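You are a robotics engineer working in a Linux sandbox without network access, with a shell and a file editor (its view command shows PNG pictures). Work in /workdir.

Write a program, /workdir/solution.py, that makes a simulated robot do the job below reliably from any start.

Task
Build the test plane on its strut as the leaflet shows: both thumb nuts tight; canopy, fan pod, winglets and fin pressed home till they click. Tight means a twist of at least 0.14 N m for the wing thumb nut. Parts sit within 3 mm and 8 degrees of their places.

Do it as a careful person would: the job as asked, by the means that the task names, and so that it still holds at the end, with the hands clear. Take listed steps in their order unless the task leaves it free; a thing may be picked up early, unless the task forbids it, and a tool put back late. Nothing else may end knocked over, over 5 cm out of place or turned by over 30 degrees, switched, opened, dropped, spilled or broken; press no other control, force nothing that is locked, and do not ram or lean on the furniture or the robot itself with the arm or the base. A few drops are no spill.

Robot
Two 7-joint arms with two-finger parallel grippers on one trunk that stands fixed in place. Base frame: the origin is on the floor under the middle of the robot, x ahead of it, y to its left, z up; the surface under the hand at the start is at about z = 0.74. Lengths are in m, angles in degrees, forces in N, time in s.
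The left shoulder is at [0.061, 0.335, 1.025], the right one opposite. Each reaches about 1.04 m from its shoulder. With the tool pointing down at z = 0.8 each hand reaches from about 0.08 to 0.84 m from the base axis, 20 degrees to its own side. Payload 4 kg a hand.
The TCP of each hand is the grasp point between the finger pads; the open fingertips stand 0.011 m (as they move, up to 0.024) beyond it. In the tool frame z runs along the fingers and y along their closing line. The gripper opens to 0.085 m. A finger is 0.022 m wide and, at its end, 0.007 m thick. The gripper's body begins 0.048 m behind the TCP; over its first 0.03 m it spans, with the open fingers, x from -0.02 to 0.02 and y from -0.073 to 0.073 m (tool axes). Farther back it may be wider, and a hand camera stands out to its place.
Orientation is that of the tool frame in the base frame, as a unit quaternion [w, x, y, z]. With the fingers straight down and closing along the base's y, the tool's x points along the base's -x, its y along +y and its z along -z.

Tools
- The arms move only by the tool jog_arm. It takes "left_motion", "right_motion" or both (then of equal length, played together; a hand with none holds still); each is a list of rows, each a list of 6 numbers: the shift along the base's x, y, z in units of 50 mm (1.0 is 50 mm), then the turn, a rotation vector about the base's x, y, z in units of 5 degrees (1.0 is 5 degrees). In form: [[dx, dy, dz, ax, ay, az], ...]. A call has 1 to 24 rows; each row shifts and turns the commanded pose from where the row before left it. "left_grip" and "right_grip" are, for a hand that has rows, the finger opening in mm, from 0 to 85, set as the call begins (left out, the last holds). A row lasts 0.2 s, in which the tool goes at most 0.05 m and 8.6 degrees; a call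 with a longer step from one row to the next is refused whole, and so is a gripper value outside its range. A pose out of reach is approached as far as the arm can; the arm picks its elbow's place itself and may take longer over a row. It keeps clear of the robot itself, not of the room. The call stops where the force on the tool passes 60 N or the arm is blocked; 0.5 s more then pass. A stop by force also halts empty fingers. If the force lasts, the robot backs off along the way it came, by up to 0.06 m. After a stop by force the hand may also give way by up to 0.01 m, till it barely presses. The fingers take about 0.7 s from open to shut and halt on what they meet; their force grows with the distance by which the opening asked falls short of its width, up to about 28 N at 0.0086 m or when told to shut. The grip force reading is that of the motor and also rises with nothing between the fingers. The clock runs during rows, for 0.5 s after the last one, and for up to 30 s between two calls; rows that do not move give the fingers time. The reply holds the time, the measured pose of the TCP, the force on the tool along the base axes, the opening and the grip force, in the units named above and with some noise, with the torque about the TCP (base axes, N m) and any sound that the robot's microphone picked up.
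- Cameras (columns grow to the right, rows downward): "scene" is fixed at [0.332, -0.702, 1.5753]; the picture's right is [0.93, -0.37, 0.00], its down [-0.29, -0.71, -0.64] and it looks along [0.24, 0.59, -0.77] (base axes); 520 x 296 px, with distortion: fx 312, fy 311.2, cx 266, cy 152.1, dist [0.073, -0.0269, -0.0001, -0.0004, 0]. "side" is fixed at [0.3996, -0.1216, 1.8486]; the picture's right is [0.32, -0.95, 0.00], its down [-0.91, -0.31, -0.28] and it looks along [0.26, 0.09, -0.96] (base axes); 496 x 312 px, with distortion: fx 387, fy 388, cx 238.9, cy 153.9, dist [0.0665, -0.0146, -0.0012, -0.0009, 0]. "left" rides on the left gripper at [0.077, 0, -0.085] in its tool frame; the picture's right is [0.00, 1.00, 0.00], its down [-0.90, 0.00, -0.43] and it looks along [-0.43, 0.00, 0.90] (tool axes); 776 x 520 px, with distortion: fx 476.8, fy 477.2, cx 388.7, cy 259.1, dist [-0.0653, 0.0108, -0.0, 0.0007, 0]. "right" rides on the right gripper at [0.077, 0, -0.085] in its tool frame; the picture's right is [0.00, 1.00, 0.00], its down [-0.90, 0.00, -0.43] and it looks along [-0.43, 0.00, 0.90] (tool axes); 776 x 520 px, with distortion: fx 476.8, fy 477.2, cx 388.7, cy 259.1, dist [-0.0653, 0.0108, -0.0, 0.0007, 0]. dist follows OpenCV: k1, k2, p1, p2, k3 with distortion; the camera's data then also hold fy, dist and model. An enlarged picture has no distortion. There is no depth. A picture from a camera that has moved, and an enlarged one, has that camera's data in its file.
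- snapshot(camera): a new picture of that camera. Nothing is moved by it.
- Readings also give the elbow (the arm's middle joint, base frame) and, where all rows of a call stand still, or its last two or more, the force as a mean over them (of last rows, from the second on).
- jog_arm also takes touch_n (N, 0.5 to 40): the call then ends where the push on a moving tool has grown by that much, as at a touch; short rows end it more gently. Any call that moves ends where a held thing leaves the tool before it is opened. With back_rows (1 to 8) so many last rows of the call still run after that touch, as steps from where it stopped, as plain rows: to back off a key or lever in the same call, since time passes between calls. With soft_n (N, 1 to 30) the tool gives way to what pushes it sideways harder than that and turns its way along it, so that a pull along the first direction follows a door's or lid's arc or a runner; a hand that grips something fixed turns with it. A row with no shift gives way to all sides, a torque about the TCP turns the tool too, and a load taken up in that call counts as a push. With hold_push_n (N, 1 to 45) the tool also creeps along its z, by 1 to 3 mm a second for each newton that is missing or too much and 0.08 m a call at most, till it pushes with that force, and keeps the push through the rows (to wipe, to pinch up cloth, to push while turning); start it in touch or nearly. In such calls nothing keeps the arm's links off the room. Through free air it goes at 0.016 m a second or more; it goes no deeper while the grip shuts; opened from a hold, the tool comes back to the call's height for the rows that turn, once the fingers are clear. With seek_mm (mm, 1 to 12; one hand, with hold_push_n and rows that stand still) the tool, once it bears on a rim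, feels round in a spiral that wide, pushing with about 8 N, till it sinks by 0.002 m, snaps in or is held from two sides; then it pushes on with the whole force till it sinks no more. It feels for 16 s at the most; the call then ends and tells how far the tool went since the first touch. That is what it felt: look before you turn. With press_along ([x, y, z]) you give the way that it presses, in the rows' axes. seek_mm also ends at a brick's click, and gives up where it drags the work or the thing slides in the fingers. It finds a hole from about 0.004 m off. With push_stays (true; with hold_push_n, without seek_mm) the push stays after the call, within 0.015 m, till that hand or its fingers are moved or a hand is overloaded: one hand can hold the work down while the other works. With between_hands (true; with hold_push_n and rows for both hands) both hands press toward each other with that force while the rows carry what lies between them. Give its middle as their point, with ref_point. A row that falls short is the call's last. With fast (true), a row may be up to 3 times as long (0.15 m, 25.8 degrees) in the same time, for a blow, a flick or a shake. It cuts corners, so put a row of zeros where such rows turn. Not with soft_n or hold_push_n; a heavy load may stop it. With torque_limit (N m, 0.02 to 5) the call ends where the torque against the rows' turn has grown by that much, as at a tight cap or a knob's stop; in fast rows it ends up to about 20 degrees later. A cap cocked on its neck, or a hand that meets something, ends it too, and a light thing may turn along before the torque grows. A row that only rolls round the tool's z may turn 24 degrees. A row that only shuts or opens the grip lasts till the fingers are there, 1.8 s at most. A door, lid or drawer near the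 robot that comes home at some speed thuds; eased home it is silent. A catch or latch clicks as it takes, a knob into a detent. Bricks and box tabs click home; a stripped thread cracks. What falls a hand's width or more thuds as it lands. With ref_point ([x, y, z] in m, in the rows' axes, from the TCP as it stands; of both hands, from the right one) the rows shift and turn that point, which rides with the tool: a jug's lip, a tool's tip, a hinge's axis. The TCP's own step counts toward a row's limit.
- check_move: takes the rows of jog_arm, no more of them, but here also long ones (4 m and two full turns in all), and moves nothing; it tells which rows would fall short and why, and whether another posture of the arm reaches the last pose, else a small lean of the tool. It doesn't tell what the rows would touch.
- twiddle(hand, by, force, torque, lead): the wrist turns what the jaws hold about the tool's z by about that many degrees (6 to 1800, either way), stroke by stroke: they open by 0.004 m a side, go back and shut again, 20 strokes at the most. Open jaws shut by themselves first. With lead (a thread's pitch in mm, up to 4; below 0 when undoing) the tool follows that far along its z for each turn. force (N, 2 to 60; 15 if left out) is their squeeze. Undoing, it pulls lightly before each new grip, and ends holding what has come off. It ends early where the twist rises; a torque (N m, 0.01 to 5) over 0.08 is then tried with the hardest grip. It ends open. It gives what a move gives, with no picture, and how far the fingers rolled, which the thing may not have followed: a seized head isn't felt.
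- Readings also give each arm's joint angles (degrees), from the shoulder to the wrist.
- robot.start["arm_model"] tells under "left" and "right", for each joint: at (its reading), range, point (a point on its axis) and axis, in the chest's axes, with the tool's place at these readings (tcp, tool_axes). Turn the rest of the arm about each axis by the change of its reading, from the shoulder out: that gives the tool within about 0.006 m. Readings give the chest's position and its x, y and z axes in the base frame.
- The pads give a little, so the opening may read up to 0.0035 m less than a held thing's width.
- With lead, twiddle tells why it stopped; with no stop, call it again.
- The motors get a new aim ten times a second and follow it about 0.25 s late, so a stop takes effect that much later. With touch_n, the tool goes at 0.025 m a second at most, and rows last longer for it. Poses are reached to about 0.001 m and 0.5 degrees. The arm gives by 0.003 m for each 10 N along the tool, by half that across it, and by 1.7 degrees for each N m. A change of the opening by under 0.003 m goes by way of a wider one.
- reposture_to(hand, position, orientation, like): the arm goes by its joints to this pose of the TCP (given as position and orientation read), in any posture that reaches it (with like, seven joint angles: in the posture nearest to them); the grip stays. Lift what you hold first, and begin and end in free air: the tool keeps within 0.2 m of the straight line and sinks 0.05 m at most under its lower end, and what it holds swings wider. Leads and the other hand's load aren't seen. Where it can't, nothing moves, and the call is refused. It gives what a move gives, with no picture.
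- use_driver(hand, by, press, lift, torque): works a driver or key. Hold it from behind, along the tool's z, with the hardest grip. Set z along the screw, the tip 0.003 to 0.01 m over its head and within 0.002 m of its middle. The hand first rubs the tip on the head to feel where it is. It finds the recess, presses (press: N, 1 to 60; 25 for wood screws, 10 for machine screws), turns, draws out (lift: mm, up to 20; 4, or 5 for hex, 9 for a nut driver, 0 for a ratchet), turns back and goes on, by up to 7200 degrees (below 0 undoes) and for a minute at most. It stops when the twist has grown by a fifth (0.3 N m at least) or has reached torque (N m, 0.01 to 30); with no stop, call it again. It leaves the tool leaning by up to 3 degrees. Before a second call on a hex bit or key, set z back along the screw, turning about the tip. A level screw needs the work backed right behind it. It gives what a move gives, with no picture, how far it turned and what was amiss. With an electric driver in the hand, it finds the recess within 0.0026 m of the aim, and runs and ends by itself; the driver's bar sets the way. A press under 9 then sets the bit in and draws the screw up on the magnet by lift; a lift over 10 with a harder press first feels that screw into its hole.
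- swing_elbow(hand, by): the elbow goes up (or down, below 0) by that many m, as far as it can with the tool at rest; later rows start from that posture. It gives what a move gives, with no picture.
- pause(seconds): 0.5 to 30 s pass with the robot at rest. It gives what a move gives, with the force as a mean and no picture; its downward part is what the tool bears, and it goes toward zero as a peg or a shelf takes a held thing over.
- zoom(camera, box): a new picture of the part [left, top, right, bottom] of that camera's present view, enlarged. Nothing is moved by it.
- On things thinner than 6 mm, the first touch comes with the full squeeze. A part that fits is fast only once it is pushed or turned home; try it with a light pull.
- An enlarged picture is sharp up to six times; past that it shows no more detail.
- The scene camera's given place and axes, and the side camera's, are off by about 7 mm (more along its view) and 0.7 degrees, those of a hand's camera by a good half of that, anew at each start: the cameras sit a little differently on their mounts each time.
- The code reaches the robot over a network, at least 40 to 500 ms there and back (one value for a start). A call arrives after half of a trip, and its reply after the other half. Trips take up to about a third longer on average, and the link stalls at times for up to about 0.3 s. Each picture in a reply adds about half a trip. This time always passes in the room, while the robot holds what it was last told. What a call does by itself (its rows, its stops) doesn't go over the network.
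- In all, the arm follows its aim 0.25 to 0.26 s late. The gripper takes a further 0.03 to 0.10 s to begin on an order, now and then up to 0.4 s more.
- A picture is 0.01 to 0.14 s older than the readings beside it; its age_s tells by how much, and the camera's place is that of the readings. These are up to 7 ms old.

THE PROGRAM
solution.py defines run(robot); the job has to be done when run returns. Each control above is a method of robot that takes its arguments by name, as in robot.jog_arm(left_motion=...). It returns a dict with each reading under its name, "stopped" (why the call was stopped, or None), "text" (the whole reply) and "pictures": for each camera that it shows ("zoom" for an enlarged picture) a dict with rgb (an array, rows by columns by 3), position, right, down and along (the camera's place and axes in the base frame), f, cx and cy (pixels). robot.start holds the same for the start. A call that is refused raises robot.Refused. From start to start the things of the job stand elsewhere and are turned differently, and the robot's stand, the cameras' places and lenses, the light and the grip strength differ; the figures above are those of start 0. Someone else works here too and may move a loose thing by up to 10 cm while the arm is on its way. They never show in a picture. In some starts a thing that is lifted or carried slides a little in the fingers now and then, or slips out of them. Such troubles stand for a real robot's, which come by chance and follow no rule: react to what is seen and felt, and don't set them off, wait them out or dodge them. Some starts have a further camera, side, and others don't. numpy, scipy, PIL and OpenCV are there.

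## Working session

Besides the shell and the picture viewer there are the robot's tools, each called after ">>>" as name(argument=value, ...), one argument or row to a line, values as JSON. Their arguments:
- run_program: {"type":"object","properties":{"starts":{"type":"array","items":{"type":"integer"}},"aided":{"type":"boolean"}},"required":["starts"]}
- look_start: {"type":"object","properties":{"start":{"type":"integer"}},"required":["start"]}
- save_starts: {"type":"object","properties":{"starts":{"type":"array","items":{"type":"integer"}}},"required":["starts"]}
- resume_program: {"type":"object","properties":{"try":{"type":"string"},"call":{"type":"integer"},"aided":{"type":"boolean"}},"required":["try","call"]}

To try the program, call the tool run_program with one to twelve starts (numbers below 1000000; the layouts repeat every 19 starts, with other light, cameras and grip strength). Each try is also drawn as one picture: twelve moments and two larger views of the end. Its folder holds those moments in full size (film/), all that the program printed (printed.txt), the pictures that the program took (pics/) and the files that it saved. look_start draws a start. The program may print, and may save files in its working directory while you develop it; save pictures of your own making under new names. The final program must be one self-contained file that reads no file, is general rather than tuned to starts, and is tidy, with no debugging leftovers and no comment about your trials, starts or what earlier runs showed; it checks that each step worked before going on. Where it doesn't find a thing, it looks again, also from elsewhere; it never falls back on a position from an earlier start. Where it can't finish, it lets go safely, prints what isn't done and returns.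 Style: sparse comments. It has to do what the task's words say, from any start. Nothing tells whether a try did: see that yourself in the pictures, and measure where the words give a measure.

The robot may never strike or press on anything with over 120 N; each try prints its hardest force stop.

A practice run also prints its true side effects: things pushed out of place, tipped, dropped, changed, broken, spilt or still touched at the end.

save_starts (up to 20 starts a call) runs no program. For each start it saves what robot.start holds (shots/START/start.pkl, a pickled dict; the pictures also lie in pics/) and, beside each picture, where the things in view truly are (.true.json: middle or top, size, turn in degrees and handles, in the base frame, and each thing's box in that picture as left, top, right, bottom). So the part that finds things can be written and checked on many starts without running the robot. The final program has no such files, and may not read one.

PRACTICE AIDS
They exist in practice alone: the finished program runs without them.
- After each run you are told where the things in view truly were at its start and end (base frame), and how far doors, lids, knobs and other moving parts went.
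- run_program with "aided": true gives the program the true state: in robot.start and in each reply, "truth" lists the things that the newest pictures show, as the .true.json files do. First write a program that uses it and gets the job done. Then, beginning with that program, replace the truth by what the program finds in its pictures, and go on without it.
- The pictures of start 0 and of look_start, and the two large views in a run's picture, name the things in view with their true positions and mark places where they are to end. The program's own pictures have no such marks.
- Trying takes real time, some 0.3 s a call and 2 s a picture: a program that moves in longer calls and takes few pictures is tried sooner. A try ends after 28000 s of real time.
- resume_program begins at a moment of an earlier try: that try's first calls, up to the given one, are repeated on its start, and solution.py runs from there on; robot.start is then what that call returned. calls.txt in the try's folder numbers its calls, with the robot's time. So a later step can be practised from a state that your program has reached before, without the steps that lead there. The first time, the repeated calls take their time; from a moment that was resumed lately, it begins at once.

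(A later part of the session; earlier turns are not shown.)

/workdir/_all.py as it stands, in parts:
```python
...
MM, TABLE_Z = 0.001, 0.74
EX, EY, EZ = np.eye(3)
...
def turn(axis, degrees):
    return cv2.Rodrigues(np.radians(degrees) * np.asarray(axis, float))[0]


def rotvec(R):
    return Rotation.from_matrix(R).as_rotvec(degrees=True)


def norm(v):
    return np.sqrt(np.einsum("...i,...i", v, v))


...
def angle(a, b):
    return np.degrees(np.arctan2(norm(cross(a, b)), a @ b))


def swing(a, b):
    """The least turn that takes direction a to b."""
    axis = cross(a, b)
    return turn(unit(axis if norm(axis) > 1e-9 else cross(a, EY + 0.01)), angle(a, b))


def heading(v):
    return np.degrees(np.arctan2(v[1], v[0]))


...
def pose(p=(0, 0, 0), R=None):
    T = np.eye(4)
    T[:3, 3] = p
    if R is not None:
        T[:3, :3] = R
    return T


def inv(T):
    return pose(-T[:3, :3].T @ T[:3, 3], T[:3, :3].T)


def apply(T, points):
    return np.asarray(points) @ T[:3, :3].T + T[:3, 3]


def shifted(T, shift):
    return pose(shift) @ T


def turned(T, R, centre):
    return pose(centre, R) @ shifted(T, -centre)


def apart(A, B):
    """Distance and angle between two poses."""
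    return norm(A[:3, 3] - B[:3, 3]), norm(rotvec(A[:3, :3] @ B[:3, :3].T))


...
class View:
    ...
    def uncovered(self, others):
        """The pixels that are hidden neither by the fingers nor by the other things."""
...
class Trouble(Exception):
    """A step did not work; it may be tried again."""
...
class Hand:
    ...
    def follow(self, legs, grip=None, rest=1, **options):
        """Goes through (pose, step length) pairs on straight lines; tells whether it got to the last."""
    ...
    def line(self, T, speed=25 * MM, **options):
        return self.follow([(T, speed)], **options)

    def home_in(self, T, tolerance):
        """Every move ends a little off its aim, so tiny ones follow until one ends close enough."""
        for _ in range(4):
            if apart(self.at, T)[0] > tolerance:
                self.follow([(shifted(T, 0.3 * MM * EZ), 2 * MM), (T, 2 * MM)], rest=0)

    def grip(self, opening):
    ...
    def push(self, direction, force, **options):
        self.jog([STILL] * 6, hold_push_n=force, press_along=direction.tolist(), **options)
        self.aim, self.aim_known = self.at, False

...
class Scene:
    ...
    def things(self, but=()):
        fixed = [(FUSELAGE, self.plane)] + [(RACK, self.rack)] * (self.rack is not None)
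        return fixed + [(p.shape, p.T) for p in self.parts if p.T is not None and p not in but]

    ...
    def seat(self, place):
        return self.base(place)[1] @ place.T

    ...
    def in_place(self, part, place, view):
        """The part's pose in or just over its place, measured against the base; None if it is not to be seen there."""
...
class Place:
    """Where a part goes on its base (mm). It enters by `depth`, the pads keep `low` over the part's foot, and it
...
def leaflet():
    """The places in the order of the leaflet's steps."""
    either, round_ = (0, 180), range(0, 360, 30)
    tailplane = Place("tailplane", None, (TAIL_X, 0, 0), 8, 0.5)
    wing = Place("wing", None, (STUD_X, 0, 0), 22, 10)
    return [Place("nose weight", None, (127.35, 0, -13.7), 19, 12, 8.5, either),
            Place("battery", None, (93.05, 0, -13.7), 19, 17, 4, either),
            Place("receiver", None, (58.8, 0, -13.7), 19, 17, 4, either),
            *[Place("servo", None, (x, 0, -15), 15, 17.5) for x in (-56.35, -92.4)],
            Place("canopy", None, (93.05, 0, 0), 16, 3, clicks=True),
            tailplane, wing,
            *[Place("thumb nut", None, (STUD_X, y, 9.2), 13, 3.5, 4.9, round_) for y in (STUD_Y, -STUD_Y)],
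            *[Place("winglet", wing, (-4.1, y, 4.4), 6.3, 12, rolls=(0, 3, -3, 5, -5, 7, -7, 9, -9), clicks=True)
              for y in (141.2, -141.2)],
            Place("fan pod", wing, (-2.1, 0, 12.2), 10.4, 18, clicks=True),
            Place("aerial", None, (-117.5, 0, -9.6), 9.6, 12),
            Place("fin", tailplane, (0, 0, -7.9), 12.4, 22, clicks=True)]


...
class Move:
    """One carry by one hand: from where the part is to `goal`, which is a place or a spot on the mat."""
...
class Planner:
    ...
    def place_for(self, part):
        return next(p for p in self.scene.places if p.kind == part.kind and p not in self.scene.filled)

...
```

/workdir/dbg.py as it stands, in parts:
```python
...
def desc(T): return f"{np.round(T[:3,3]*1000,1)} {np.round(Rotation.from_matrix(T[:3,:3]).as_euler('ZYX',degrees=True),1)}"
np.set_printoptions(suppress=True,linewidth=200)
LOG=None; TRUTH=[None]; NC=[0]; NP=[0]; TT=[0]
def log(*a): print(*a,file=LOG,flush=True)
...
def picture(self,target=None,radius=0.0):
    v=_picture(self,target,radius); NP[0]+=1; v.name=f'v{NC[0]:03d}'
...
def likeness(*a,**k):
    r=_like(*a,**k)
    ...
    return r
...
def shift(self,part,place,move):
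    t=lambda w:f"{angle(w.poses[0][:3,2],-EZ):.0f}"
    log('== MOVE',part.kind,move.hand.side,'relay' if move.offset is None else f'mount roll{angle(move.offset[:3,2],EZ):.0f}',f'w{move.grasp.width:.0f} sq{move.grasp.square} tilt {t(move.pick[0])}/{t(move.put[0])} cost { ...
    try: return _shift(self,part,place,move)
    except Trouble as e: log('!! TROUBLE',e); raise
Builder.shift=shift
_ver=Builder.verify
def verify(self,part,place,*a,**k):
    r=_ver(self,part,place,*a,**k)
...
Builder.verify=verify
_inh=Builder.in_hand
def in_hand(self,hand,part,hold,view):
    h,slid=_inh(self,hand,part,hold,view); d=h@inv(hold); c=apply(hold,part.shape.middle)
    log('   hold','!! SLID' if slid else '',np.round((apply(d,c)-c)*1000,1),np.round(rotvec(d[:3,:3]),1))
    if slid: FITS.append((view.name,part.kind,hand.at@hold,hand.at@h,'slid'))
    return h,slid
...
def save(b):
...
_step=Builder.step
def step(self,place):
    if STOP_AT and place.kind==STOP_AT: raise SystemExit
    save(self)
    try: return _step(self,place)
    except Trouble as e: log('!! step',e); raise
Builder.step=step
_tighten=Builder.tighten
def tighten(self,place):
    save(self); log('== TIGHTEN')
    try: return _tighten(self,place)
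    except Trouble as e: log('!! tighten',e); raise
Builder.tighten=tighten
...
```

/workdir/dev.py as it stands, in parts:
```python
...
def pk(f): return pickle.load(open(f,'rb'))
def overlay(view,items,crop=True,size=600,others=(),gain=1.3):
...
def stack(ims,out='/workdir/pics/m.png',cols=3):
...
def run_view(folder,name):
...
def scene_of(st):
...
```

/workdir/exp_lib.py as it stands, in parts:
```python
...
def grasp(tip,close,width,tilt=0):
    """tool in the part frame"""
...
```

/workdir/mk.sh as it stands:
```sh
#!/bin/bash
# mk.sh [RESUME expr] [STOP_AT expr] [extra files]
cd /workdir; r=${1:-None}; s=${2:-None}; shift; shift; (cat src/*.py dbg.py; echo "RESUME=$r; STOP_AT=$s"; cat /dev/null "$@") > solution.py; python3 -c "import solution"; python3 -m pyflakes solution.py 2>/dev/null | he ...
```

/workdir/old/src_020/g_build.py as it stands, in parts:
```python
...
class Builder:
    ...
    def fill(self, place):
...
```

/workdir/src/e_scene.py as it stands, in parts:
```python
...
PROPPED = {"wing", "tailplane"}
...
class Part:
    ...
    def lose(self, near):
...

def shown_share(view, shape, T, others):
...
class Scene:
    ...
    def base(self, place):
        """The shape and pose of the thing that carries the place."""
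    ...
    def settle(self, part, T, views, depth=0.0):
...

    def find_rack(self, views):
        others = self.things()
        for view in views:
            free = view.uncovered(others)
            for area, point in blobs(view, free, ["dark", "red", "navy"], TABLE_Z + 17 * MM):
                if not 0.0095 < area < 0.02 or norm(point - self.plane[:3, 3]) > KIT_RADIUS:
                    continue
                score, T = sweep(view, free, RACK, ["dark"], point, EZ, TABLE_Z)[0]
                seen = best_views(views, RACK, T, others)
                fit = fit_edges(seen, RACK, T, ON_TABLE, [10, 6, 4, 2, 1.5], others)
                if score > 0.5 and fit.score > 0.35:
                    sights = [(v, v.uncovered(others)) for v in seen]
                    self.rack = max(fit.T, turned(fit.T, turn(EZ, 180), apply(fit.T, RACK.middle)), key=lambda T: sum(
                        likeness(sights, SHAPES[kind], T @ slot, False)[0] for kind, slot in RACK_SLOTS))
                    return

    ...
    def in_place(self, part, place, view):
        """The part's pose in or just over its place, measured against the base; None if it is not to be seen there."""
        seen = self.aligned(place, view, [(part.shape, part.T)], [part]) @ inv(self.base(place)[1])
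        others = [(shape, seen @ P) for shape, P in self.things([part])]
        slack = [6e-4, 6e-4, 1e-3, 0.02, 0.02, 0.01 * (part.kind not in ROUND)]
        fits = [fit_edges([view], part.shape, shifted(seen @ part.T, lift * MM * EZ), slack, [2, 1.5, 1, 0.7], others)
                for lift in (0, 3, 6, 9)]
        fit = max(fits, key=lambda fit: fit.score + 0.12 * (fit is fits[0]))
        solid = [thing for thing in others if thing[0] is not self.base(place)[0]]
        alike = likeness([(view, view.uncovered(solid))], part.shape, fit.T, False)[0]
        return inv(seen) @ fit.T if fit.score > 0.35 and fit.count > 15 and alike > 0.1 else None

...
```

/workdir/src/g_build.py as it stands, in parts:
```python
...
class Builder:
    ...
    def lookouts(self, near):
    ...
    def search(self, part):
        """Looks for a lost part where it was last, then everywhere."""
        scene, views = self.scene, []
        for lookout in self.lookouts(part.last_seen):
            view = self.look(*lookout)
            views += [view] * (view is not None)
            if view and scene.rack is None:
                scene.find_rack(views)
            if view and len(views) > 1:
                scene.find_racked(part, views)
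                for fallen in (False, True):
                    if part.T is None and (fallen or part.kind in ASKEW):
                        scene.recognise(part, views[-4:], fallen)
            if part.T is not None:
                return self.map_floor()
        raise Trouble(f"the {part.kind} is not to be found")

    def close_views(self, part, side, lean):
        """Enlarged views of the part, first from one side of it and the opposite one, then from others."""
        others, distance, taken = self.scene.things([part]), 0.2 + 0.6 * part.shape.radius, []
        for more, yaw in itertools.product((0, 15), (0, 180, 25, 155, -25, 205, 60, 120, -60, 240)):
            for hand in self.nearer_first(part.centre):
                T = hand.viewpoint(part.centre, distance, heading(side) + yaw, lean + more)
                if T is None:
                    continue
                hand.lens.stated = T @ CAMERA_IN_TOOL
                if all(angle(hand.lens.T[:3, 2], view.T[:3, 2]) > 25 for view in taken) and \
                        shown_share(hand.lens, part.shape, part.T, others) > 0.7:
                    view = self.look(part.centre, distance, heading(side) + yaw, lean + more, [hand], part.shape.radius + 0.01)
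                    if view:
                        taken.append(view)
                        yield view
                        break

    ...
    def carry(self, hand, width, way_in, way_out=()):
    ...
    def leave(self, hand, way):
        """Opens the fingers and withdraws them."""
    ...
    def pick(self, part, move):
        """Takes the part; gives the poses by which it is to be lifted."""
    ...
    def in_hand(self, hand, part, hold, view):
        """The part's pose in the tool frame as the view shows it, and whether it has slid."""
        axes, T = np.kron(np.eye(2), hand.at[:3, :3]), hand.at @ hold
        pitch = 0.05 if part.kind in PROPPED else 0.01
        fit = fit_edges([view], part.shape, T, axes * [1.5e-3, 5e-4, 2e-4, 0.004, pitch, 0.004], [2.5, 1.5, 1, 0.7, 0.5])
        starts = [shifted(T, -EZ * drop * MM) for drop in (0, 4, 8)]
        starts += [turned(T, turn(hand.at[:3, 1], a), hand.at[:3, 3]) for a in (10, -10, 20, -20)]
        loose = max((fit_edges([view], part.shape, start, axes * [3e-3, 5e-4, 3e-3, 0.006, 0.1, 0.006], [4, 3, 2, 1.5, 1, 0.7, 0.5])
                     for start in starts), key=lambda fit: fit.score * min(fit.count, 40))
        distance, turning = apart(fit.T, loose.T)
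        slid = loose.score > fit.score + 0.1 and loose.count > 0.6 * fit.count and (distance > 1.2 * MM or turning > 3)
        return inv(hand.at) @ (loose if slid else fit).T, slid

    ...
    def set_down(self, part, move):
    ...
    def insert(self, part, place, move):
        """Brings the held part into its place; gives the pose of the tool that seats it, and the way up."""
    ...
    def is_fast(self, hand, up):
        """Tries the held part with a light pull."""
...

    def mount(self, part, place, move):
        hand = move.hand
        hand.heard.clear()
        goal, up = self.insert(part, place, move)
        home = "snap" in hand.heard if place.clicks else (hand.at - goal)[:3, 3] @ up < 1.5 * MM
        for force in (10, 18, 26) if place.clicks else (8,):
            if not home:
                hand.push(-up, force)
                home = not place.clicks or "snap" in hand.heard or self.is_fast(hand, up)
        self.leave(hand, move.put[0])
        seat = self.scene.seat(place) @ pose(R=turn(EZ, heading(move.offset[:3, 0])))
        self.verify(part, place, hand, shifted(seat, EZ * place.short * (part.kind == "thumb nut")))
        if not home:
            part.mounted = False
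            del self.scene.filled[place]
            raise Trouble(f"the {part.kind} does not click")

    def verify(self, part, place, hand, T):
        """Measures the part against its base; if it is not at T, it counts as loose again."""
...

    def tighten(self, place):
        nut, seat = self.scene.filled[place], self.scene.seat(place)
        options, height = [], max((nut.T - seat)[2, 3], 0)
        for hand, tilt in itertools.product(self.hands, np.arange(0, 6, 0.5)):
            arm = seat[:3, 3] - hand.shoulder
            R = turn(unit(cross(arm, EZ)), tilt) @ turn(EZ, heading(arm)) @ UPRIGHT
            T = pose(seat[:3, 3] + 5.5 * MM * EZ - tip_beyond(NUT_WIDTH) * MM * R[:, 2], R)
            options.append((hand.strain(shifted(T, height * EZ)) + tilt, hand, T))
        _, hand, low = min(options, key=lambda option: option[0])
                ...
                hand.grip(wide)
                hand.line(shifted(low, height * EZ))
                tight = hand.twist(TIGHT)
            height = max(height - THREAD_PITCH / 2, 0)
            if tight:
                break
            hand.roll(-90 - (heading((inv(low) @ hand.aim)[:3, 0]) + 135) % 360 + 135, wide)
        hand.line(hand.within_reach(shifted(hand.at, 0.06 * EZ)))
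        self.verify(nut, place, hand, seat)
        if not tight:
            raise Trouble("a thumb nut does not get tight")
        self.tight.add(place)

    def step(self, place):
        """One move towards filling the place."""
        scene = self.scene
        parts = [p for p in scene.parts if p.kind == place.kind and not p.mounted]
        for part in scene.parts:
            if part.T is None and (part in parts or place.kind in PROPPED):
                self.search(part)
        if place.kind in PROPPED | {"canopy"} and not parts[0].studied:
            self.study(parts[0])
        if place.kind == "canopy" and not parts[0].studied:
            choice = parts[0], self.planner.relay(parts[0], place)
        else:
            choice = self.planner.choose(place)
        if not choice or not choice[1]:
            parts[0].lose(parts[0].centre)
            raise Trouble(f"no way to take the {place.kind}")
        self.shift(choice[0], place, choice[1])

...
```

```bash
cd /workdir && python3 - <<'E'
import re
def sub(f,a,b):
    s=open(f).read(); assert s.count(a)==1,(f,a,s.count(a)); open(f,'w').write(s.replace(a,b))
sub('src/f_plan.py','Place("nose weight", None, (127.35, 0, -13.7), 19, 12, 8.5, either)','Place("nose weight", None, (127.35, 0, -7), 12.3, 12, 2.5, either)')
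sub('src/d_hand.py','''        """Every move ends a little off its aim, so tiny ones follow until one ends close enough."""
        for _ in range(4):
            if apart(self.at, T)[0] > tolerance:
                self.follow([(shifted(T, 0.3 * MM * EZ), 2 * MM), (T, 2 * MM)], rest=0)
''','''        """Every move ends a little off its aim, so small ones follow until one ends close enough."""
        for _ in range(4):
            if apart(self.at, T)[0] > tolerance:
                self.line(shifted(self.aim, 0.6 * (T - self.at)[:3, 3]), 2 * MM, rest=0)
''')
E
cat > v1.py <<'E'
from dev import *
import _all
folder=sys.argv[1]
F=pk(f'runs/{folder}/fits.pk'); states=sorted(glob.glob(f'runs/{folder}/state*.pk'))
_f=_all.fit_edges; OUT=[]
def fe(*a,**k):
    f=_f(*a,**k); OUT.append((f.score,f.count,(f.T-a[2])[:3,3]*1000)); return f
_all.fit_edges=fe
_l=_all.likeness; AL=[]
def lk(*a,**k):
    r=_l(*a,**k); AL.append(r); return r
_all.likeness=lk
seen=set(); ims=[]
for n,k,T0,T,who in F:
    if who not in('verify','in_place') or k in('joined','fuselage') or (n,k) in seen: continue
    seen.add((n,k))
    st=[s for s in states if int(s[-6:-3])>=int(n[1:])]
    sc=scene_of(pk(st[0] if st else states[-1]))
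    place=min([p for p in sc.places if p.kind==k],key=lambda p:norm((sc.seat(p)-T)[:2,3]))
    if norm((sc.seat(place)-T)[:2,3])>0.01 or (place not in sc.filled and st): continue
    part=sc.filled.get(place) or [p for p in sc.parts if p.kind==k][0]
    v=run_view(folder,n)
    for p,q in sc.filled.items():
        if p.kind=='nose weight': q.T=sc.seat(p)
    for lower in (0,4):
        part.T=shifted(sc.seat(place),EZ*(place.short*(k=='thumb nut')-lower*MM)); OUT.clear(); AL.clear()
        r=sc.in_place(part,place,v)
        print(n,k,lower,' '.join(f'{s:.2f}/{c}' for s,c,d in OUT),'alike %.2f'%AL[-1][0],r is not None and (np.round((r-part.T)[:3,3]*1000,1),round(angle(r[:3,2],EZ),1)))
        if not lower and r is not None: ims.append(overlay(v,[(part.shape,r)],size=330,others=sc.things([part])))
stack(ims,cols=5)
E
python3 v1.py 020_start3
```

```text
v057 nose weight 0 0.93/152 0.96/68 0.71/70 0.63/76 0.52/79 alike 0.78 (array([ 0.4, -0.1,  0.2]), np.float64(0.1))
v057 nose weight 4 0.93/163 0.62/62 0.94/68 0.97/70 0.64/75 alike 0.77 (array([ 0.4, -0.6,  5.2]), np.float64(0.1))
v073 battery 0 0.69/282 0.89/105 0.91/108 0.83/111 0.74/113 alike 0.96 (array([-0.1, -0.2,  0.6]), np.float64(0.2))
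v073 battery 4 0.67/294 0.53/99 0.82/105 0.91/107 0.83/109 alike 0.96 (array([-0.1, -0.1,  6. ]), np.float64(0.5))
v090 receiver 0 0.85/315 0.95/66 0.90/68 0.61/75 0.61/76 alike 0.81 (array([-0.2, -0.1,  0.2]), np.float64(0.3))
v090 receiver 4 0.85/315 0.60/60 0.94/64 0.91/68 0.76/70 alike 0.81 (array([-0.2, -0.3,  3.6]), np.float64(0.4))
v102 servo 0 0.88/137 0.87/210 0.86/214 0.68/222 0.61/224 alike 0.93 (array([ 0.1, -0.3,  0.3]), np.float64(0.1))
v102 servo 4 0.87/143 0.77/136 0.87/197 0.86/212 0.78/218 alike 0.89 (array([-0. , -0.7,  1.1]), np.float64(0.8))
v114 servo 0 0.85/257 0.87/210 0.88/214 0.69/220 0.67/224 alike 0.93 (array([-0.3, -0.2,  0.4]), np.float64(0.2))
v114 servo 4 0.85/272 0.76/136 0.86/199 0.88/212 0.82/218 alike 0.92 (array([-0.4,  0.3,  5.5]), np.float64(0.2))
v173 canopy 0 0.77/97 0.89/168 0.85/168 0.57/168 0.78/168 alike 0.82 (array([0.2, 0.2, 0.2]), np.float64(0.2))
v173 canopy 4 0.77/97 0.71/147 0.86/167 0.87/168 0.54/168 alike 0.81 (array([0.2, 0.4, 5. ]), np.float64(0.6))
v205 tailplane 0 0.56/359 0.96/246 0.96/249 0.77/250 0.48/250 alike 0.95 (array([-0.3,  0.2,  0.6]), np.float64(0.3))
v205 tailplane 4 0.56/359 0.93/244 0.96/246 0.96/248 0.89/250 alike 0.96 (array([-0.3,  0.2,  4. ]), np.float64(0.4))
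v235 wing 0 0.68/714 0.73/718 0.73/718 0.57/713 0.36/706 alike 0.96 (array([ 0.4, -0.8,  0.7]), np.float64(0.1))
v235 wing 4 0.64/758 0.51/672 0.73/718 0.73/718 0.57/713 alike 0.96 (array([ 0.4, -0.8,  4.7]), np.float64(0.1))
v279 thumb nut 0 0.77/624 0.90/56 0.88/56 0.51/56 0.50/56 alike 0.00 False
v279 thumb nut 4 0.77/621 0.61/56 0.89/56 0.89/56 0.72/56 alike 0.00 False
v301 thumb nut 0 0.81/627 0.90/56 0.91/56 0.55/56 0.54/56 alike 0.00 False
v301 thumb nut 4 0.81/620 0.70/56 0.86/56 0.91/56 0.57/56 alike 0.00 False
v313 thumb nut 0 0.74/535 0.53/56 0.55/56 0.42/56 0.36/56 alike 0.00 False
v313 thumb nut 4 0.74/531 0.82/56 0.61/56 0.56/56 0.54/56 alike 0.00 False
v333 thumb nut 0 0.74/317 0.86/56 0.52/56 0.56/56 0.46/53 alike 0.00 False
v333 thumb nut 4 0.74/311 0.86/56 0.88/56 0.57/56 0.54/56 alike 0.00 False
v356 winglet 0 0.72/216 0.95/112 0.96/154 0.92/158 0.87/160 alike 0.87 (array([-0., -0.,  0.]), np.float64(0.2))
v356 winglet 4 0.72/216 0.92/102 0.93/108 0.96/152 0.94/156 alike 0.85 (array([-0. ,  0. ,  0.1]), np.float64(0.2))
v371 winglet 0 0.65/238 0.94/52 0.90/91 0.76/94 0.73/111 alike 0.77 (array([ 0.1, -0.1, -0.3]), np.float64(0.3))
v371 winglet 4 0.65/238 0.83/49 0.96/52 0.89/91 0.78/93 alike 0.77 (array([ 0.1, -0.1,  2.9]), np.float64(0.0))
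v387 fan pod 0 0.88/319 0.93/170 0.93/170 0.70/170 0.49/170 alike 0.00 False
v387 fan pod 4 0.87/310 0.50/170 0.92/170 0.94/170 0.89/170 alike 0.00 False
v407 aerial 0 0.76/440 0.82/142 0.76/145 0.68/145 0.67/147 alike 0.80 (array([0.3, 0.1, 0.2]), np.float64(0.4))
v407 aerial 4 0.76/440 0.81/130 0.82/134 0.82/146 0.71/145 alike 0.81 (array([ 0.3, -0.2,  0.9]), np.float64(0.8))
v422 fin 0 0.86/312 0.95/166 0.92/194 0.87/202 0.85/209 alike 0.65 (array([-0. ,  0. ,  0.2]), np.float64(0.1))
v422 fin 4 0.86/313 0.91/156 0.95/164 0.94/192 0.88/200 alike 0.66 (array([-0.,  0.,  0.]), np.float64(0.3))
```

View /workdir/pics/m.png

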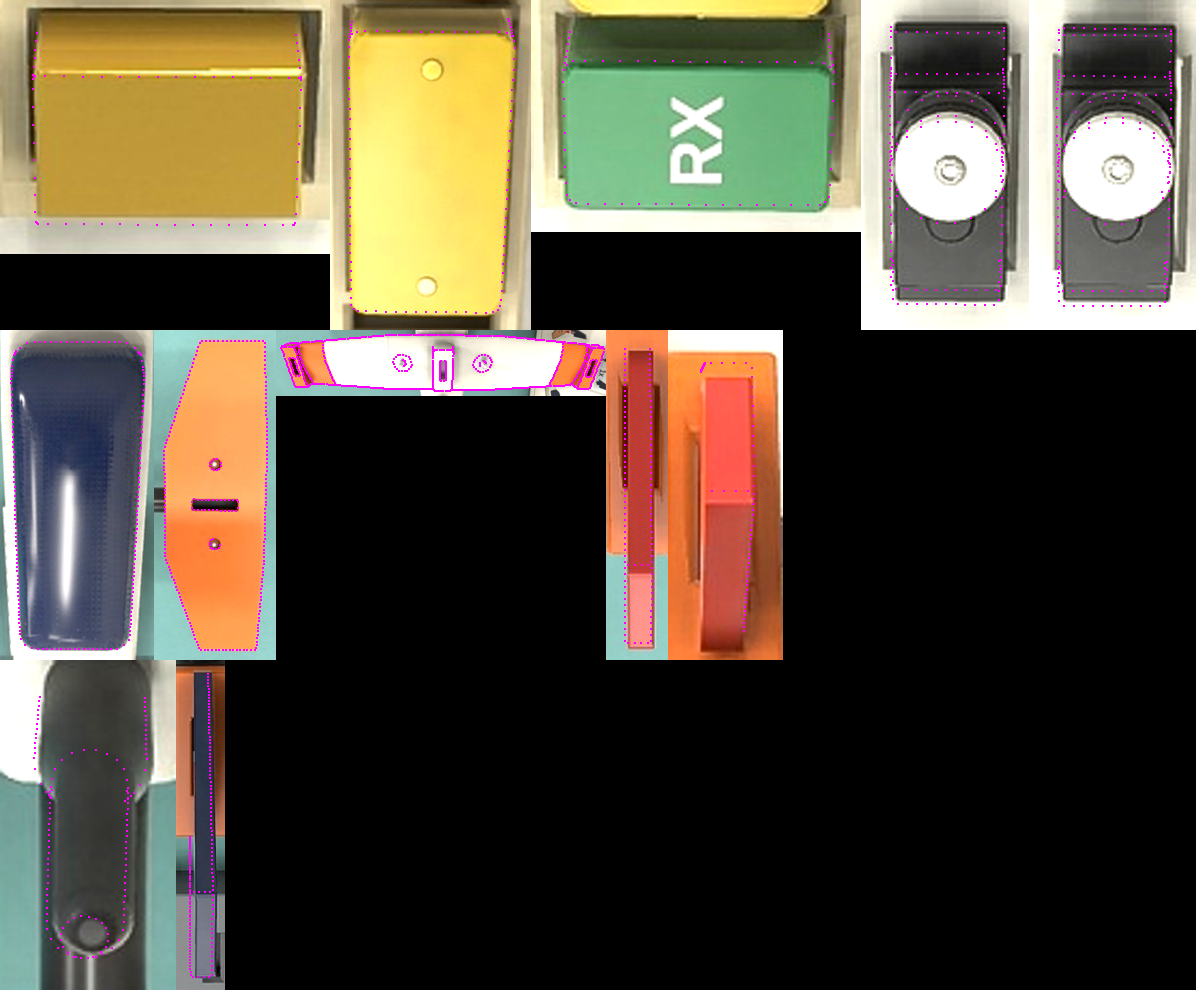

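```bash
cd /workdir && cat > ed.py <<'E'
def sub(f,a,b):
    f='/workdir/'+f
    s=open(f).read(); assert s.count(a)==1,(f,a[:60],s.count(a)); open(f,'w').write(s.replace(a,b))
def cut(f,a,z,b):
    """replace from a up to (not including) z"""
    f='/workdir/'+f
    s=open(f).read(); assert s.count(a)==1,(f,a[:60],s.count(a)); i=s.index(a); j=s.index(z,i+1) if z else len(s); open(f,'w').write(s[:i]+b+s[j:])
E
python3 - <<'E'
from ed import *
sub('src/e_scene.py','''        solid = [thing for thing in others if thing[0] is not self.base(place)[0]]
        alike = likeness([(view, view.uncovered(solid))], part.shape, fit.T, False)[0]
        return inv(seen) @ fit.T if fit.score > 0.35 and fit.count > 15 and alike > 0.1 else None''',
'''        alike = likeness([(view, view.uncovered([]))], part.shape, fit.T, False)[0]
        return inv(seen) @ fit.T if fit.score > 0.45 and fit.count > 15 and alike > 0.25 else None''')
sub('src/e_scene.py','''    def find_rack(self, views):''','''    def fill(self, place, part):
        part.mounted, self.filled[place] = True, part

    def empty(self, place):
        if place in self.filled:
            self.filled.pop(place).mounted = False

    def find_rack(self, views):''')
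G='src/g_build.py'
sub(G,'''        scene, views = self.scene, []
        for lookout in self.lookouts(part.last_seen):''','''        scene, views, place = self.scene, [], self.planner.place_for(part)
        seat = scene.seat(place)
        if part.last_seen is not None and norm((seat[:3, 3] - part.last_seen)[:2]) < 0.05:
            if self.sits(part, place, shifted(seat, EZ * place.short * (part.kind == "thumb nut"))) and not place.clicks:
                scene.fill(place, part)
            if part.T is not None:
                return None
        for lookout in self.lookouts(part.last_seen):''')
sub(G,'''    def close_views(self, part, side, lean):''','''    def close_views(self, part, side, lean, share=0.7):''')
sub(G,'''shown_share(hand.lens, part.shape, part.T, others) > 0.7:''','''shown_share(hand.lens, part.shape, part.T, others) > share:''')
sub(G,'axes * [3e-3, 5e-4, 3e-3, 0.006, 0.1, 0.006]','axes * [5e-4, 5e-4, 3e-3, 0.006, 0.1, 0.006]')
cut(G,'    def mount(self, part, place, move):','    def tighten(self, place):','''    def press_home(self, part, place, move, home, up):
        """Presses the held part until it is home, lets go and looks at it."""
        hand = move.hand
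        for force in (10, 18, 26) if place.clicks else (8,):
            if not home:
                hand.push(-up, force)
                home = not place.clicks or "snap" in hand.heard or self.is_fast(hand, up)
        self.leave(hand, move.put[0])
        seat = self.scene.seat(place) @ pose(R=turn(EZ, heading(move.offset[:3, 0])))
        if not (self.sits(part, place, shifted(seat, EZ * place.short * (part.kind == "thumb nut")), hand) and home):
            raise Trouble(f"the {part.kind} is not home")
        self.scene.fill(place, part)

    def mount(self, part, place, move):
        hand = move.hand
        hand.heard.clear()
        goal, up = self.insert(part, place, move)
        self.press_home(part, place, move, "snap" in hand.heard if place.clicks else (hand.at - goal)[:3, 3] @ up < 1.5 * MM, up)

    def sits(self, part, place, T, hand=None):
        """Measures the part against its base, first from where the hand is; tells whether it is at T."""
        self.scene.settle(part, T, [], place.depth)
        first = [hand.picture(part.centre, max(part.shape.radius, 0.04) + 0.02)] if hand else []
        best = None
        for view in itertools.chain(first, itertools.islice(self.close_views(part, T[:3, 1], 0, 0.3), 2)):
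            found = self.scene.in_place(part, place, view)
            best = found if found is not None else best
            if found is not None and apart(found, T)[0] < 2.2 * MM and angle(found[:3, 2], T[:3, 2]) < 6:
                part.T = found
                return True
        part.T = best
        if best is None:
            part.lose(T[:3, 3])
        return False

    def shift(self, part, place, move):
        hand, width = move.hand, move.grasp.width
        way_out = self.pick(part, move)
        start, hold = part.T, inv(hand.at) @ part.T
        if place.clicks and move.offset is not None and apart(start, move.goal)[0] < 5 * MM and self.is_fast(hand, EZ):
            return self.press_home(part, place, move, True, EZ)
        if move.grasp.square:
            hold = turned(hold, swing(hold[:3, :3] @ move.grasp.T[:3, 1], EY), np.zeros(3))
            hold = shifted(hold, -EY * (hold @ move.grasp.T)[1, 3])
        part.T, part.hold = None, hold
        try:
            try:
                self.carry(hand, width, move.put[1].poses[:0:-1], way_out)
                if move.offset is None:
                    self.set_down(part, move)
                else:
                    self.mount(part, place, move)
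            except Trouble as trouble:
                if part.T is None and hand.holding and not isinstance(trouble, Dropped):
                    self.carry(hand, width, move.pick[1].poses[:0:-1])
                    self.lower(part, Move(hand, move.grasp, move.pick, start, move.pick, 0))
                raise
        except Dropped:
            part.lose(hand.at[:3, 3])
            raise

''')
sub(G,'''        self.verify(nut, place, hand, seat)
        if not tight:
            raise Trouble("a thumb nut does not get tight")''','''        if not (self.sits(nut, place, seat, hand) and tight):
            if nut.T is None:
                self.scene.empty(place)
            raise Trouble("a thumb nut does not get tight")''')
sub(G,'''                self.search(part)
        if place.kind in PROPPED |''','''                self.search(part)
        if place in scene.filled:
            return
        if place.kind in PROPPED |''')
D='dbg.py'
cut(D,'_ver=Builder.verify','_inh=Builder.in_hand','''_ver=Builder.sits
def sits(self,part,place,*a,**k):
    r=_ver(self,part,place,*a,**k)
    log('== SITS' if r else '!! NOT SITS',part.kind,part.T is not None and desc(inv(self.scene.seat(place))@part.T),truth_of(part.kind,self.scene.seat(place)[:3,3])); return r
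Builder.sits=sits
TRUE_NAMES={'battery':'flight battery','servo':'tail servo','wing':'main wing','fin':'tail fin','thumb nut':'wing thumb nut'}
def truth_of(kind,near):
    ts=[t for t in TRUTH[0] or [] if t['name']==TRUE_NAMES.get(kind,kind)]
    if not ts: return None
    t=min(ts,key=lambda t:norm(np.array(t['centre'])-near)); return t['centre'],t['yaw'],t['tilt']
''')
sub(D,'''    log('   hold','!! SLID' if slid else '',np.round((apply(d,c)-c)*1000,1),np.round(rotvec(d[:3,:3]),1))''',
'''    t=truth_of(part.kind,apply(hand.at,c)); e=t and (np.round((apply(inv(hand.at),np.array(t[0])-hand.offset)-c)*1000,1).tolist(),t[2],round(angle((hand.at@hold)[:3,2],EZ)))
    log('   hold',part.kind,'!! SLID' if slid else '',np.round((apply(d,c)-c)*1000,1),np.round(rotvec(d[:3,:3]),1),'true',e)''')
sub(D,'''    save(self)
    try: return _step(self,place)
    except Trouble as e: log('!! step',e); raise''','''    save(self)
    try: return _step(self,place)
    except Trouble as e:
        log('!! step',e); FAILS[place]+=1+2*('not to be found' in str(e))
        if FAILS[place]>=MOST_FAILS: raise SystemExit
        raise''')
sub(D,'''    except Trouble as e: log('!! tighten',e); raise''','''    except Trouble as e:
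        log('!! tighten',e); FAILS[place]+=1
        if FAILS[place]>=MOST_FAILS: raise SystemExit
        raise''')
sub(D,'LOG=None;','FAILS=collections.Counter(); MOST_FAILS=3; LOG=None;')
E
python3 v1.py 020_start3 | grep ' 0 0\.' | cut -c1-150; ./mk.sh None None
```

```text
v057 nose weight 0 0.93/152 0.96/68 0.71/70 0.63/76 0.52/79 alike 0.78 (array([ 0.4, -0.1,  0.2]), np.float64(0.1))
v073 battery 0 0.69/282 0.89/105 0.91/108 0.83/111 0.74/113 alike 0.96 (array([-0.1, -0.2,  0.6]), np.float64(0.2))
v090 receiver 0 0.85/315 0.95/66 0.90/68 0.61/75 0.61/76 alike 0.63 (array([-0.2, -0.1,  0.2]), np.float64(0.3))
v102 servo 0 0.88/137 0.87/210 0.86/214 0.68/222 0.61/224 alike 0.93 (array([ 0.1, -0.3,  0.3]), np.float64(0.1))
v114 servo 0 0.85/257 0.87/210 0.88/214 0.69/220 0.67/224 alike 0.93 (array([-0.3, -0.2,  0.4]), np.float64(0.2))
v173 canopy 0 0.77/97 0.89/168 0.85/168 0.57/168 0.78/168 alike 0.85 (array([0.2, 0.2, 0.2]), np.float64(0.2))
v205 tailplane 0 0.56/359 0.96/246 0.96/249 0.77/250 0.48/250 alike 0.95 (array([-0.3,  0.2,  0.6]), np.float64(0.3))
v235 wing 0 0.68/714 0.73/718 0.73/718 0.57/713 0.36/706 alike 0.96 (array([ 0.4, -0.8,  0.7]), np.float64(0.1))
v279 thumb nut 0 0.77/624 0.90/56 0.88/56 0.51/56 0.50/56 alike 0.94 (array([-0.3, -0.3,  0.4]), np.float64(0.2))
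v301 thumb nut 0 0.81/627 0.90/56 0.91/56 0.55/56 0.54/56 alike 0.94 (array([-0. , -0.1,  0.1]), np.float64(0.2))
v313 thumb nut 0 0.74/535 0.53/56 0.55/56 0.42/56 0.36/56 alike 0.83 (array([ 0.2, -0.1, -0.3]), np.float64(0.1))
v333 thumb nut 0 0.74/317 0.86/56 0.52/56 0.56/56 0.46/53 alike 0.92 (array([ 0.3, -0.4, -0.7]), np.float64(0.2))
v356 winglet 0 0.72/216 0.95/112 0.96/154 0.92/158 0.87/160 alike 0.87 (array([-0., -0.,  0.]), np.float64(0.2))
v371 winglet 0 0.65/238 0.94/52 0.90/91 0.76/94 0.73/111 alike 0.77 (array([ 0.1, -0.1, -0.3]), np.float64(0.3))
v387 fan pod 0 0.88/319 0.93/170 0.93/170 0.70/170 0.49/170 alike 0.96 (array([0. , 0.6, 1.2]), np.float64(0.6))
v407 aerial 0 0.76/440 0.82/142 0.76/145 0.68/145 0.67/147 alike 0.80 (array([0.3, 0.1, 0.2]), np.float64(0.4))
v422 fin 0 0.86/312 0.95/166 0.92/194 0.87/202 0.85/209 alike 0.72 (array([-0. ,  0. ,  0.2]), np.float64(0.1))
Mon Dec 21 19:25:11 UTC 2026
```

>>> run_program(
  starts=[19,21,26,29],
  aided=true,
)

```text
start 19: the program ran to its end; ended at 1032 s after 424 calls; force stops 0; side effects: none; picture: runs/024_start19/film.png
truly, at the start (base frame, m): nose weight middle [0.581, -0.482, 0.751], turned 27.0 degrees; flight battery middle [0.765, -0.431, 0.755], turned -153.0 degrees; receiver middle [0.858, -0.317, 0.755], turned -164.0 degrees; tail servo middle [0.728, -0.216, 0.755], turned 81.0 degrees; tail servo middle [0.529, -0.204, 0.755], turned -107.0 degrees; main wing middle [0.518, 0.138, 0.752], turned -100.0 degrees; tailplane middle [0.559, 0.302, 0.742], turned -66.0 degrees; aerial middle [0.765, -0.285, 0.776], turned -90.0 degrees; canopy middle [0.795, 0.069, 0.752], turned -122.0 degrees; fan pod middle [0.726, -0.134, 0.763], turned 46.0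 degrees; tail fin middle [0.635, -0.287, 0.779], turned -90.0 degrees; wing thumb nut middle [0.589, 0.039, 0.746], turned 69.0 degrees; wing thumb nut middle [0.566, -0.365, 0.746], turned -115.0 degrees; winglet middle [0.68, -0.288, 0.77], turned -90.0 degrees; winglet middle [0.723, -0.288, 0.77], turned -90.0 degrees
truly, at the end (base frame, m): nose weight middle [0.675, 0.117, 0.824], turned -89.0 degrees; flight battery middle [0.675, 0.083, 0.821], turned -90.0 degrees; receiver middle [0.675, 0.049, 0.821], turned -91.0 degrees; tail servo middle [0.675, -0.101, 0.82], turned -90.0 degrees; tail servo middle [0.675, -0.065, 0.82], turned -90.0 degrees; main wing middle [0.674, -0.009, 0.831], turned -90.0 degrees; tailplane middle [0.675, -0.189, 0.822], turned -90.0 degrees; aerial middle [0.765, -0.285, 0.776], turned -90.0 degrees; canopy middle [0.675, 0.083, 0.832], turned -90.0 degrees; fan pod middle [0.44, -0.061, 0.763], turned -31.0 degrees; tail fin middle [0.635, -0.287, 0.779], turned -90.0 degrees; wing thumb nut middle [0.713, -0.006, 0.835], turned 118.0 degrees; wing thumb nut middle [0.637, -0.006, 0.835], turned -40.0 degrees; winglet middle [0.815, -0.012, 0.844], turned -90.0 degrees; winglet middle [0.533, -0.013, 0.843], turned -90.0 degrees; leaflet middle [0.963, -0.044, 0.873], turned -89.0 degrees
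Trying again: the tailplane has slid too far in the fingers
Trying again: the winglet is not home
Trying again: no way to take the winglet
stopped on purpose
sim time 1032.3 calls 424 pictures 70 cpu 176

start 21: the program ran to its end; ended at 240 s after 100 calls; force stops 0; side effects: none; picture: runs/024_start21/film.png
truly, at the start (base frame, m): nose weight middle [0.757, 0.115, 0.751], turned -5.0 degrees; flight battery middle [0.601, 0.069, 0.755], turned -9.0 degrees; receiver middle [0.727, 0.057, 0.755], turned 129.0 degrees; tail servo middle [0.356, 0.083, 0.755], turned -99.0 degrees; tail servo middle [0.498, 0.296, 0.755], turned -128.0 degrees; main wing middle [0.471, 0.498, 0.752], turned 127.0 degrees; tailplane middle [0.667, 0.772, 0.753], turned -64.0 degrees; aerial middle [0.715, 0.165, 0.776], turned -90.0 degrees; canopy middle [0.7, 0.556, 0.752], turned -87.0 degrees; fan pod middle [0.512, -0.006, 0.763], turned -36.0 degrees; tail fin middle [0.585, 0.163, 0.779], turned -90.0 degrees; wing thumb nut middle [0.727, 0.275, 0.746], turned 143.0 degrees; wing thumb nut middle [0.662, 0.314, 0.746], turned 157.0 degrees; winglet middle [0.63, 0.162, 0.77], turned -90.0 degrees; winglet middle [0.673, 0.162, 0.77], turned -90.0 degrees; sensor board middle [0.55, -0.265, 0.761], turned -90.0 degrees
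truly, at the end (base frame, m): nose weight middle [0.625, 0.566, 0.824], turned -90.0 degrees; flight battery middle [0.492, 0.076, 0.751], turned -157.0 degrees; receiver middle [0.727, 0.057, 0.755], turned 129.0 degrees; tail servo middle [0.356, 0.083, 0.755], turned -99.0 degrees; tail servo middle [0.498, 0.296, 0.755], turned -128.0 degrees; main wing middle [0.471, 0.498, 0.752], turned 127.0 degrees; tailplane middle [0.667, 0.772, 0.753], turned -64.0 degrees; aerial middle [0.715, 0.165, 0.776], turned -90.0 degrees; canopy middle [0.7, 0.556, 0.752], turned -87.0 degrees; fan pod middle [0.512, -0.006, 0.763], turned -36.0 degrees; tail fin middle [0.585, 0.163, 0.779], turned -90.0 degrees; wing thumb nut middle [0.727, 0.275, 0.746], turned 143.0 degrees; wing thumb nut middle [0.662, 0.314, 0.746], turned 157.0 degrees; winglet middle [0.63, 0.162, 0.77], turned -90.0 degrees; winglet middle [0.673, 0.162, 0.77], turned -90.0 degrees; sensor board middle [0.55, -0.265, 0.761], turned -90.0 degrees
Trying again: a part slipped out of the fingers
Trying again: the fingers missed the battery
stopped on purpose
sim time 240.0 calls 100 pictures 24 cpu 59

start 26: the program ran to its end; ended at 440 s after 172 calls; force stops 0; side effects: none; picture: runs/024_start26/film.png
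truly, at the start (base frame, m): nose weight middle [0.724, -0.563, 0.751], turned 15.0 degrees; flight battery middle [0.599, -0.507, 0.755], turned 41.0 degrees; receiver middle [0.527, -0.279, 0.755], turned 83.0 degrees; tail servo middle [0.713, -0.211, 0.755], turned -1.0 degrees; tail servo middle [0.706, -0.303, 0.755], turned 84.0 degrees; main wing middle [0.675, 0.155, 0.766], turned -90.0 degrees; tailplane middle [0.649, 0.258, 0.756], turned -93.0 degrees; aerial middle [0.765, -0.385, 0.776], turned -90.0 degrees; canopy middle [0.415, -0.043, 0.752], turned 137.0 degrees; fan pod middle [0.513, -0.529, 0.763], turned -102.0 degrees; tail fin middle [0.635, -0.387, 0.779], turned -90.0 degrees; wing thumb nut middle [0.561, -0.091, 0.746], turned -27.0 degrees; wing thumb nut middle [0.77, -0.17, 0.746], turned 55.0 degrees; winglet middle [0.68, -0.388, 0.77], turned -90.0 degrees; winglet middle [0.723, -0.388, 0.77], turned -90.0 degrees
truly, at the end (base frame, m): nose weight middle [0.675, 0.017, 0.824], turned 90.0 degrees; flight battery middle [0.675, -0.017, 0.821], turned 90.0 degrees; receiver middle [0.675, -0.051, 0.821], turned 90.0 degrees; tail servo middle [0.675, -0.166, 0.82], turned -89.0 degrees; tail servo middle [0.707, -0.304, 0.755], turned 84.0 degrees; main wing middle [0.675, 0.155, 0.766], turned -90.0 degrees; tailplane middle [0.649, 0.258, 0.756], turned -93.0 degrees; aerial middle [0.766, -0.336, 0.752], turned 12.0 degrees; canopy middle [0.415, -0.043, 0.752], turned 137.0 degrees; fan pod middle [0.513, -0.529, 0.763], turned -102.0 degrees; tail fin middle [0.635, -0.387, 0.779], turned -90.0 degrees; wing thumb nut middle [0.561, -0.091, 0.746], turned -27.0 degrees; wing thumb nut middle [0.77, -0.17, 0.746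], turned 55.0 degrees; winglet middle [0.68, -0.388, 0.77], turned -90.0 degrees; winglet middle [0.723, -0.388, 0.77], turned -90.0 degrees; leaflet middle [0.966, -0.119, 0.873], turned -91.0 degrees
Trying again: the right arm finds no way
Trying again: the right arm finds no way
stopped on purpose
sim time 439.6 calls 172 pictures 34 cpu 109

start 29: the program ran to its end; ended at 1001 s after 381 calls; force stops 0; side effects: none; picture: runs/024_start29/film.png
truly, at the start (base frame, m): nose weight middle [0.718, -0.301, 0.751], turned -71.0 degrees; flight battery middle [0.384, -0.16, 0.755], turned -47.0 degrees; receiver middle [0.745, -0.365, 0.755], turned 5.0 degrees; tail servo middle [0.759, -0.108, 0.755], turned 36.0 degrees; tail servo middle [0.376, -0.299, 0.755], turned -105.0 degrees; main wing middle [0.67, 0.201, 0.752], turned 130.0 degrees; tailplane middle [0.511, 0.409, 0.742], turned -67.0 degrees; aerial middle [0.715, -0.235, 0.776], turned -90.0 degrees; canopy middle [0.387, 0.165, 0.752], turned 107.0 degrees; fan pod middle [0.557, -0.079, 0.763], turned 139.0 degrees; tail fin middle [0.585, -0.237, 0.779], turned -90.0 degrees; wing thumb nut middle [0.649, -0.169, 0.746], turned -138.0 degrees; wing thumb nut middle [0.798, -0.305, 0.746], turned 34.0 degrees; winglet middle [0.63, -0.238, 0.77], turned -90.0 degrees; winglet middle [0.673, -0.238, 0.77], turned -90.0 degrees
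truly, at the end (base frame, m): nose weight middle [0.625, 0.167, 0.824], turned 90.0 degrees; flight battery middle [0.625, 0.132, 0.821], turned -90.0 degrees; receiver middle [0.625, 0.099, 0.821], turned 90.0 degrees; tail servo middle [0.625, -0.052, 0.82], turned -90.0 degrees; tail servo middle [0.625, -0.015, 0.82], turned -90.0 degrees; main wing middle [0.625, 0.04, 0.831], turned -90.0 degrees; tailplane middle [0.625, -0.14, 0.822], turned -90.0 degrees; aerial middle [0.625, -0.076, 0.838], turned -90.0 degrees; canopy middle [0.625, 0.133, 0.832], turned -90.0 degrees; fan pod middle [0.625, 0.042, 0.857], turned -90.0 degrees; tail fin middle [0.625, -0.142, 0.847], turned -90.0 degrees; wing thumb nut middle [0.663, 0.044, 0.835], turned -167.0 degrees; wing thumb nut middle [0.587, 0.044, 0.835], turned 164.0 degrees; winglet middle [0.766, 0.037, 0.843], turned -90.0 degrees; winglet middle [0.484, 0.036, 0.843], turned -90.0 degrees
The test plane is built.
sim time 1000.4 calls 381 pictures 66 cpu 144
```

```bash
cd /workdir; for s in 19 21 26 29; do echo "--- $s"; grep -n '!!\|hold ' runs/024_start$s/log.txt | grep -v hold_push | cut -c1-170; done
```

```text
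--- 19
74:   hold nose weight  [ 0.1 -0.3  0. ] [-0.  0. -0.] true ([1.1, 0.1, 0.2], 0, 0)
104:   hold battery  [ 0.2 -0.8 -0. ] [-0.   0.1 -0. ] true ([1.3, -0.4, 0.2], 0, 0)
136:   hold receiver  [-0.  -0.2 -0. ] [-0. -0. -0.] true ([1.2, -0.5, -0.5], 0, 0)
166:   hold servo  [-1.1 -0.9 -0. ] [-0.  -0.1 -0. ] true ([0.6, -0.0, -0.1], 0, 0)
199:   hold servo  [-1.3 -0.3 -0. ] [-0.   0.1 -0. ] true ([0.4, -0.5, -0.8], 0, 0)
222:   hold servo  [ 0.  -0.8 -0. ] [-0.  -0.1 -0. ] true ([1.5, -0.5, 0.4], 0, 0)
270:   hold canopy  [ 0.6 -1.1 -0. ] [-0.1  0.   0.1] true ([1.3, -0.5, -0.3], 0, 0)
339:   hold tailplane !! SLID [ 0.2 -0.1 -1. ] [-0.2 -0.   0.6] true ([1.0, 0.5, 0.6], 0, 0)
351:!! TROUBLE the tailplane has slid too far in the fingers
352:!! step the tailplane has slid too far in the fingers
368:   hold tailplane !! SLID [-0.5 -0.4 -1.3] [-0.1  0.2  0.2] true ([0.4, 0.0, -0.0], 0, 0)
410:   hold wing  [-0.3  0.8  0.1] [ 0.2 -0.2 -0.3] true ([0.0, 0.5, 0.1], 0, 0)
441:   hold thumb nut !! SLID [-0.1 -0.  -2. ] [ 0.  -0.3 -0. ] true ([0.4, -0.3, 0.1], 0, 0)
475:   hold thumb nut  [0.  0.4 0. ] [ 0. -0.  0.] true ([0.1, -0.3, -0.2], 0, 0)
614:   hold winglet  [ 0.1 -0.9 -0. ] [ 0.  0. -0.] true ([-1.2, -0.7, -0.1], 1, 0)
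644:   hold winglet !! SLID [-6.9 -1.7  4.3] [-0.1 -1.9 -0. ] true ([-1.2, -0.2, -0.5], 9, 9)
667:!! TROUBLE the winglet is not home
668:!! step the winglet is not home
670:!! step no way to take the winglet
683:!! step no way to take the winglet
--- 21
78:   hold nose weight  [ 0.5  0.1 -0. ] [-0.   0.1 -0. ] true ([1.0, -0.0, 0.4], 0, 0)
105:!! TROUBLE a part slipped out of the fingers
106:!! step a part slipped out of the fingers
128:!! TROUBLE the fingers missed the battery
129:!! step the fingers missed the battery
151:!! TROUBLE the fingers missed the battery
152:!! step the fingers missed the battery
--- 26
73:   hold nose weight  [-0.8  0.1  0. ] [-0. -0.  0.] true ([1.1, 0.2, -0.4], 0, 0)
102:   hold battery  [-0.7 -0.1  0. ] [ 0. -0. -0.] true ([-0.3, 0.2, 0.3], 0, 0)
130:   hold receiver  [-0.5  0.  -0. ] [-0.   0.1  0. ] true ([0.6, -0.4, -0.5], 0, 0)
182:   hold servo  [-0.1  0.2 -0. ] [ 0.  -0.2  0. ] true ([0.9, -0.1, -0.1], 0, 0)
223:!! TROUBLE the right arm finds no way
224:!! step the right arm finds no way
247:!! TROUBLE the right arm finds no way
248:!! step the right arm finds no way
271:!! TROUBLE the right arm finds no way
272:!! step the right arm finds no way
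--- 29
73:   hold nose weight  [-0.7  0.4  0. ] [ 0. -0.  0.] true ([0.4, 0.2, -0.3], 0, 0)
103:   hold battery  [ 0.1  0.7 -0. ] [ 0.  -0.1  0. ] true ([0.8, 0.4, -0.1], 0, 0)
133:   hold receiver  [ 0.  -0.1  0. ] [ 0.  -0.1 -0. ] true ([1.5, 0.5, -0.2], 0, 0)
165:   hold servo  [-0.4 -0.4 -0. ] [-0.  -0.1 -0. ] true ([0.6, 0.2, -0.0], 0, 0)
195:   hold servo  [-0.6  0.6 -0. ] [0. 0. 0.] true ([1.2, 0.2, -0.6], 0, 0)
232:   hold canopy  [-1.2  0.4  0. ] [0.  0.1 0. ] true ([-0.3, -0.0, -0.2], 0, 0)
273:   hold tailplane  [-0.1  1.1 -0.1] [-0.  -0.2  0.1] true ([0.3, 0.2, 0.8], 1, 1)
317:   hold wing  [-1.1  0.9 -0.1] [-0.1 -0.2  0. ] true ([-0.9, -0.0, 1.0], 0, 0)
349:   hold thumb nut  [ 0.8 -0.2  0. ] [-0.  0.  0.] true ([1.6, -0.9, -0.2], 1, 0)
375:   hold thumb nut  [-0.3 -0.2 -0. ] [-0. -0. -0.] true ([0.7, -0.3, 0.0], 1, 0)
504:   hold winglet  [-0.2 -0.2 -0. ] [ 0.  0. -0.] true ([0.6, 0.2, -0.3], 0, 0)
534:   hold winglet  [-0.4  0.4 -0. ] [ 0.  0. -0.] true ([0.2, 0.2, -0.6], 0, 0)
566:   hold fan pod  [-0.2 -0.2 -0.1] [-0.   0.1  0. ] true ([0.2, 0.4, 0.2], 0, 0)
594:   hold aerial  [-0.9 -0.2 -0. ] [ 0.  -0.1  0. ] true ([0.1, 0.3, 0.2], 0, 0)
623:   hold fin  [ 0.3 -0.1  0. ] [-0.  0. -0.] true ([0.6, 0.1, -0.7], 0, 0)
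```

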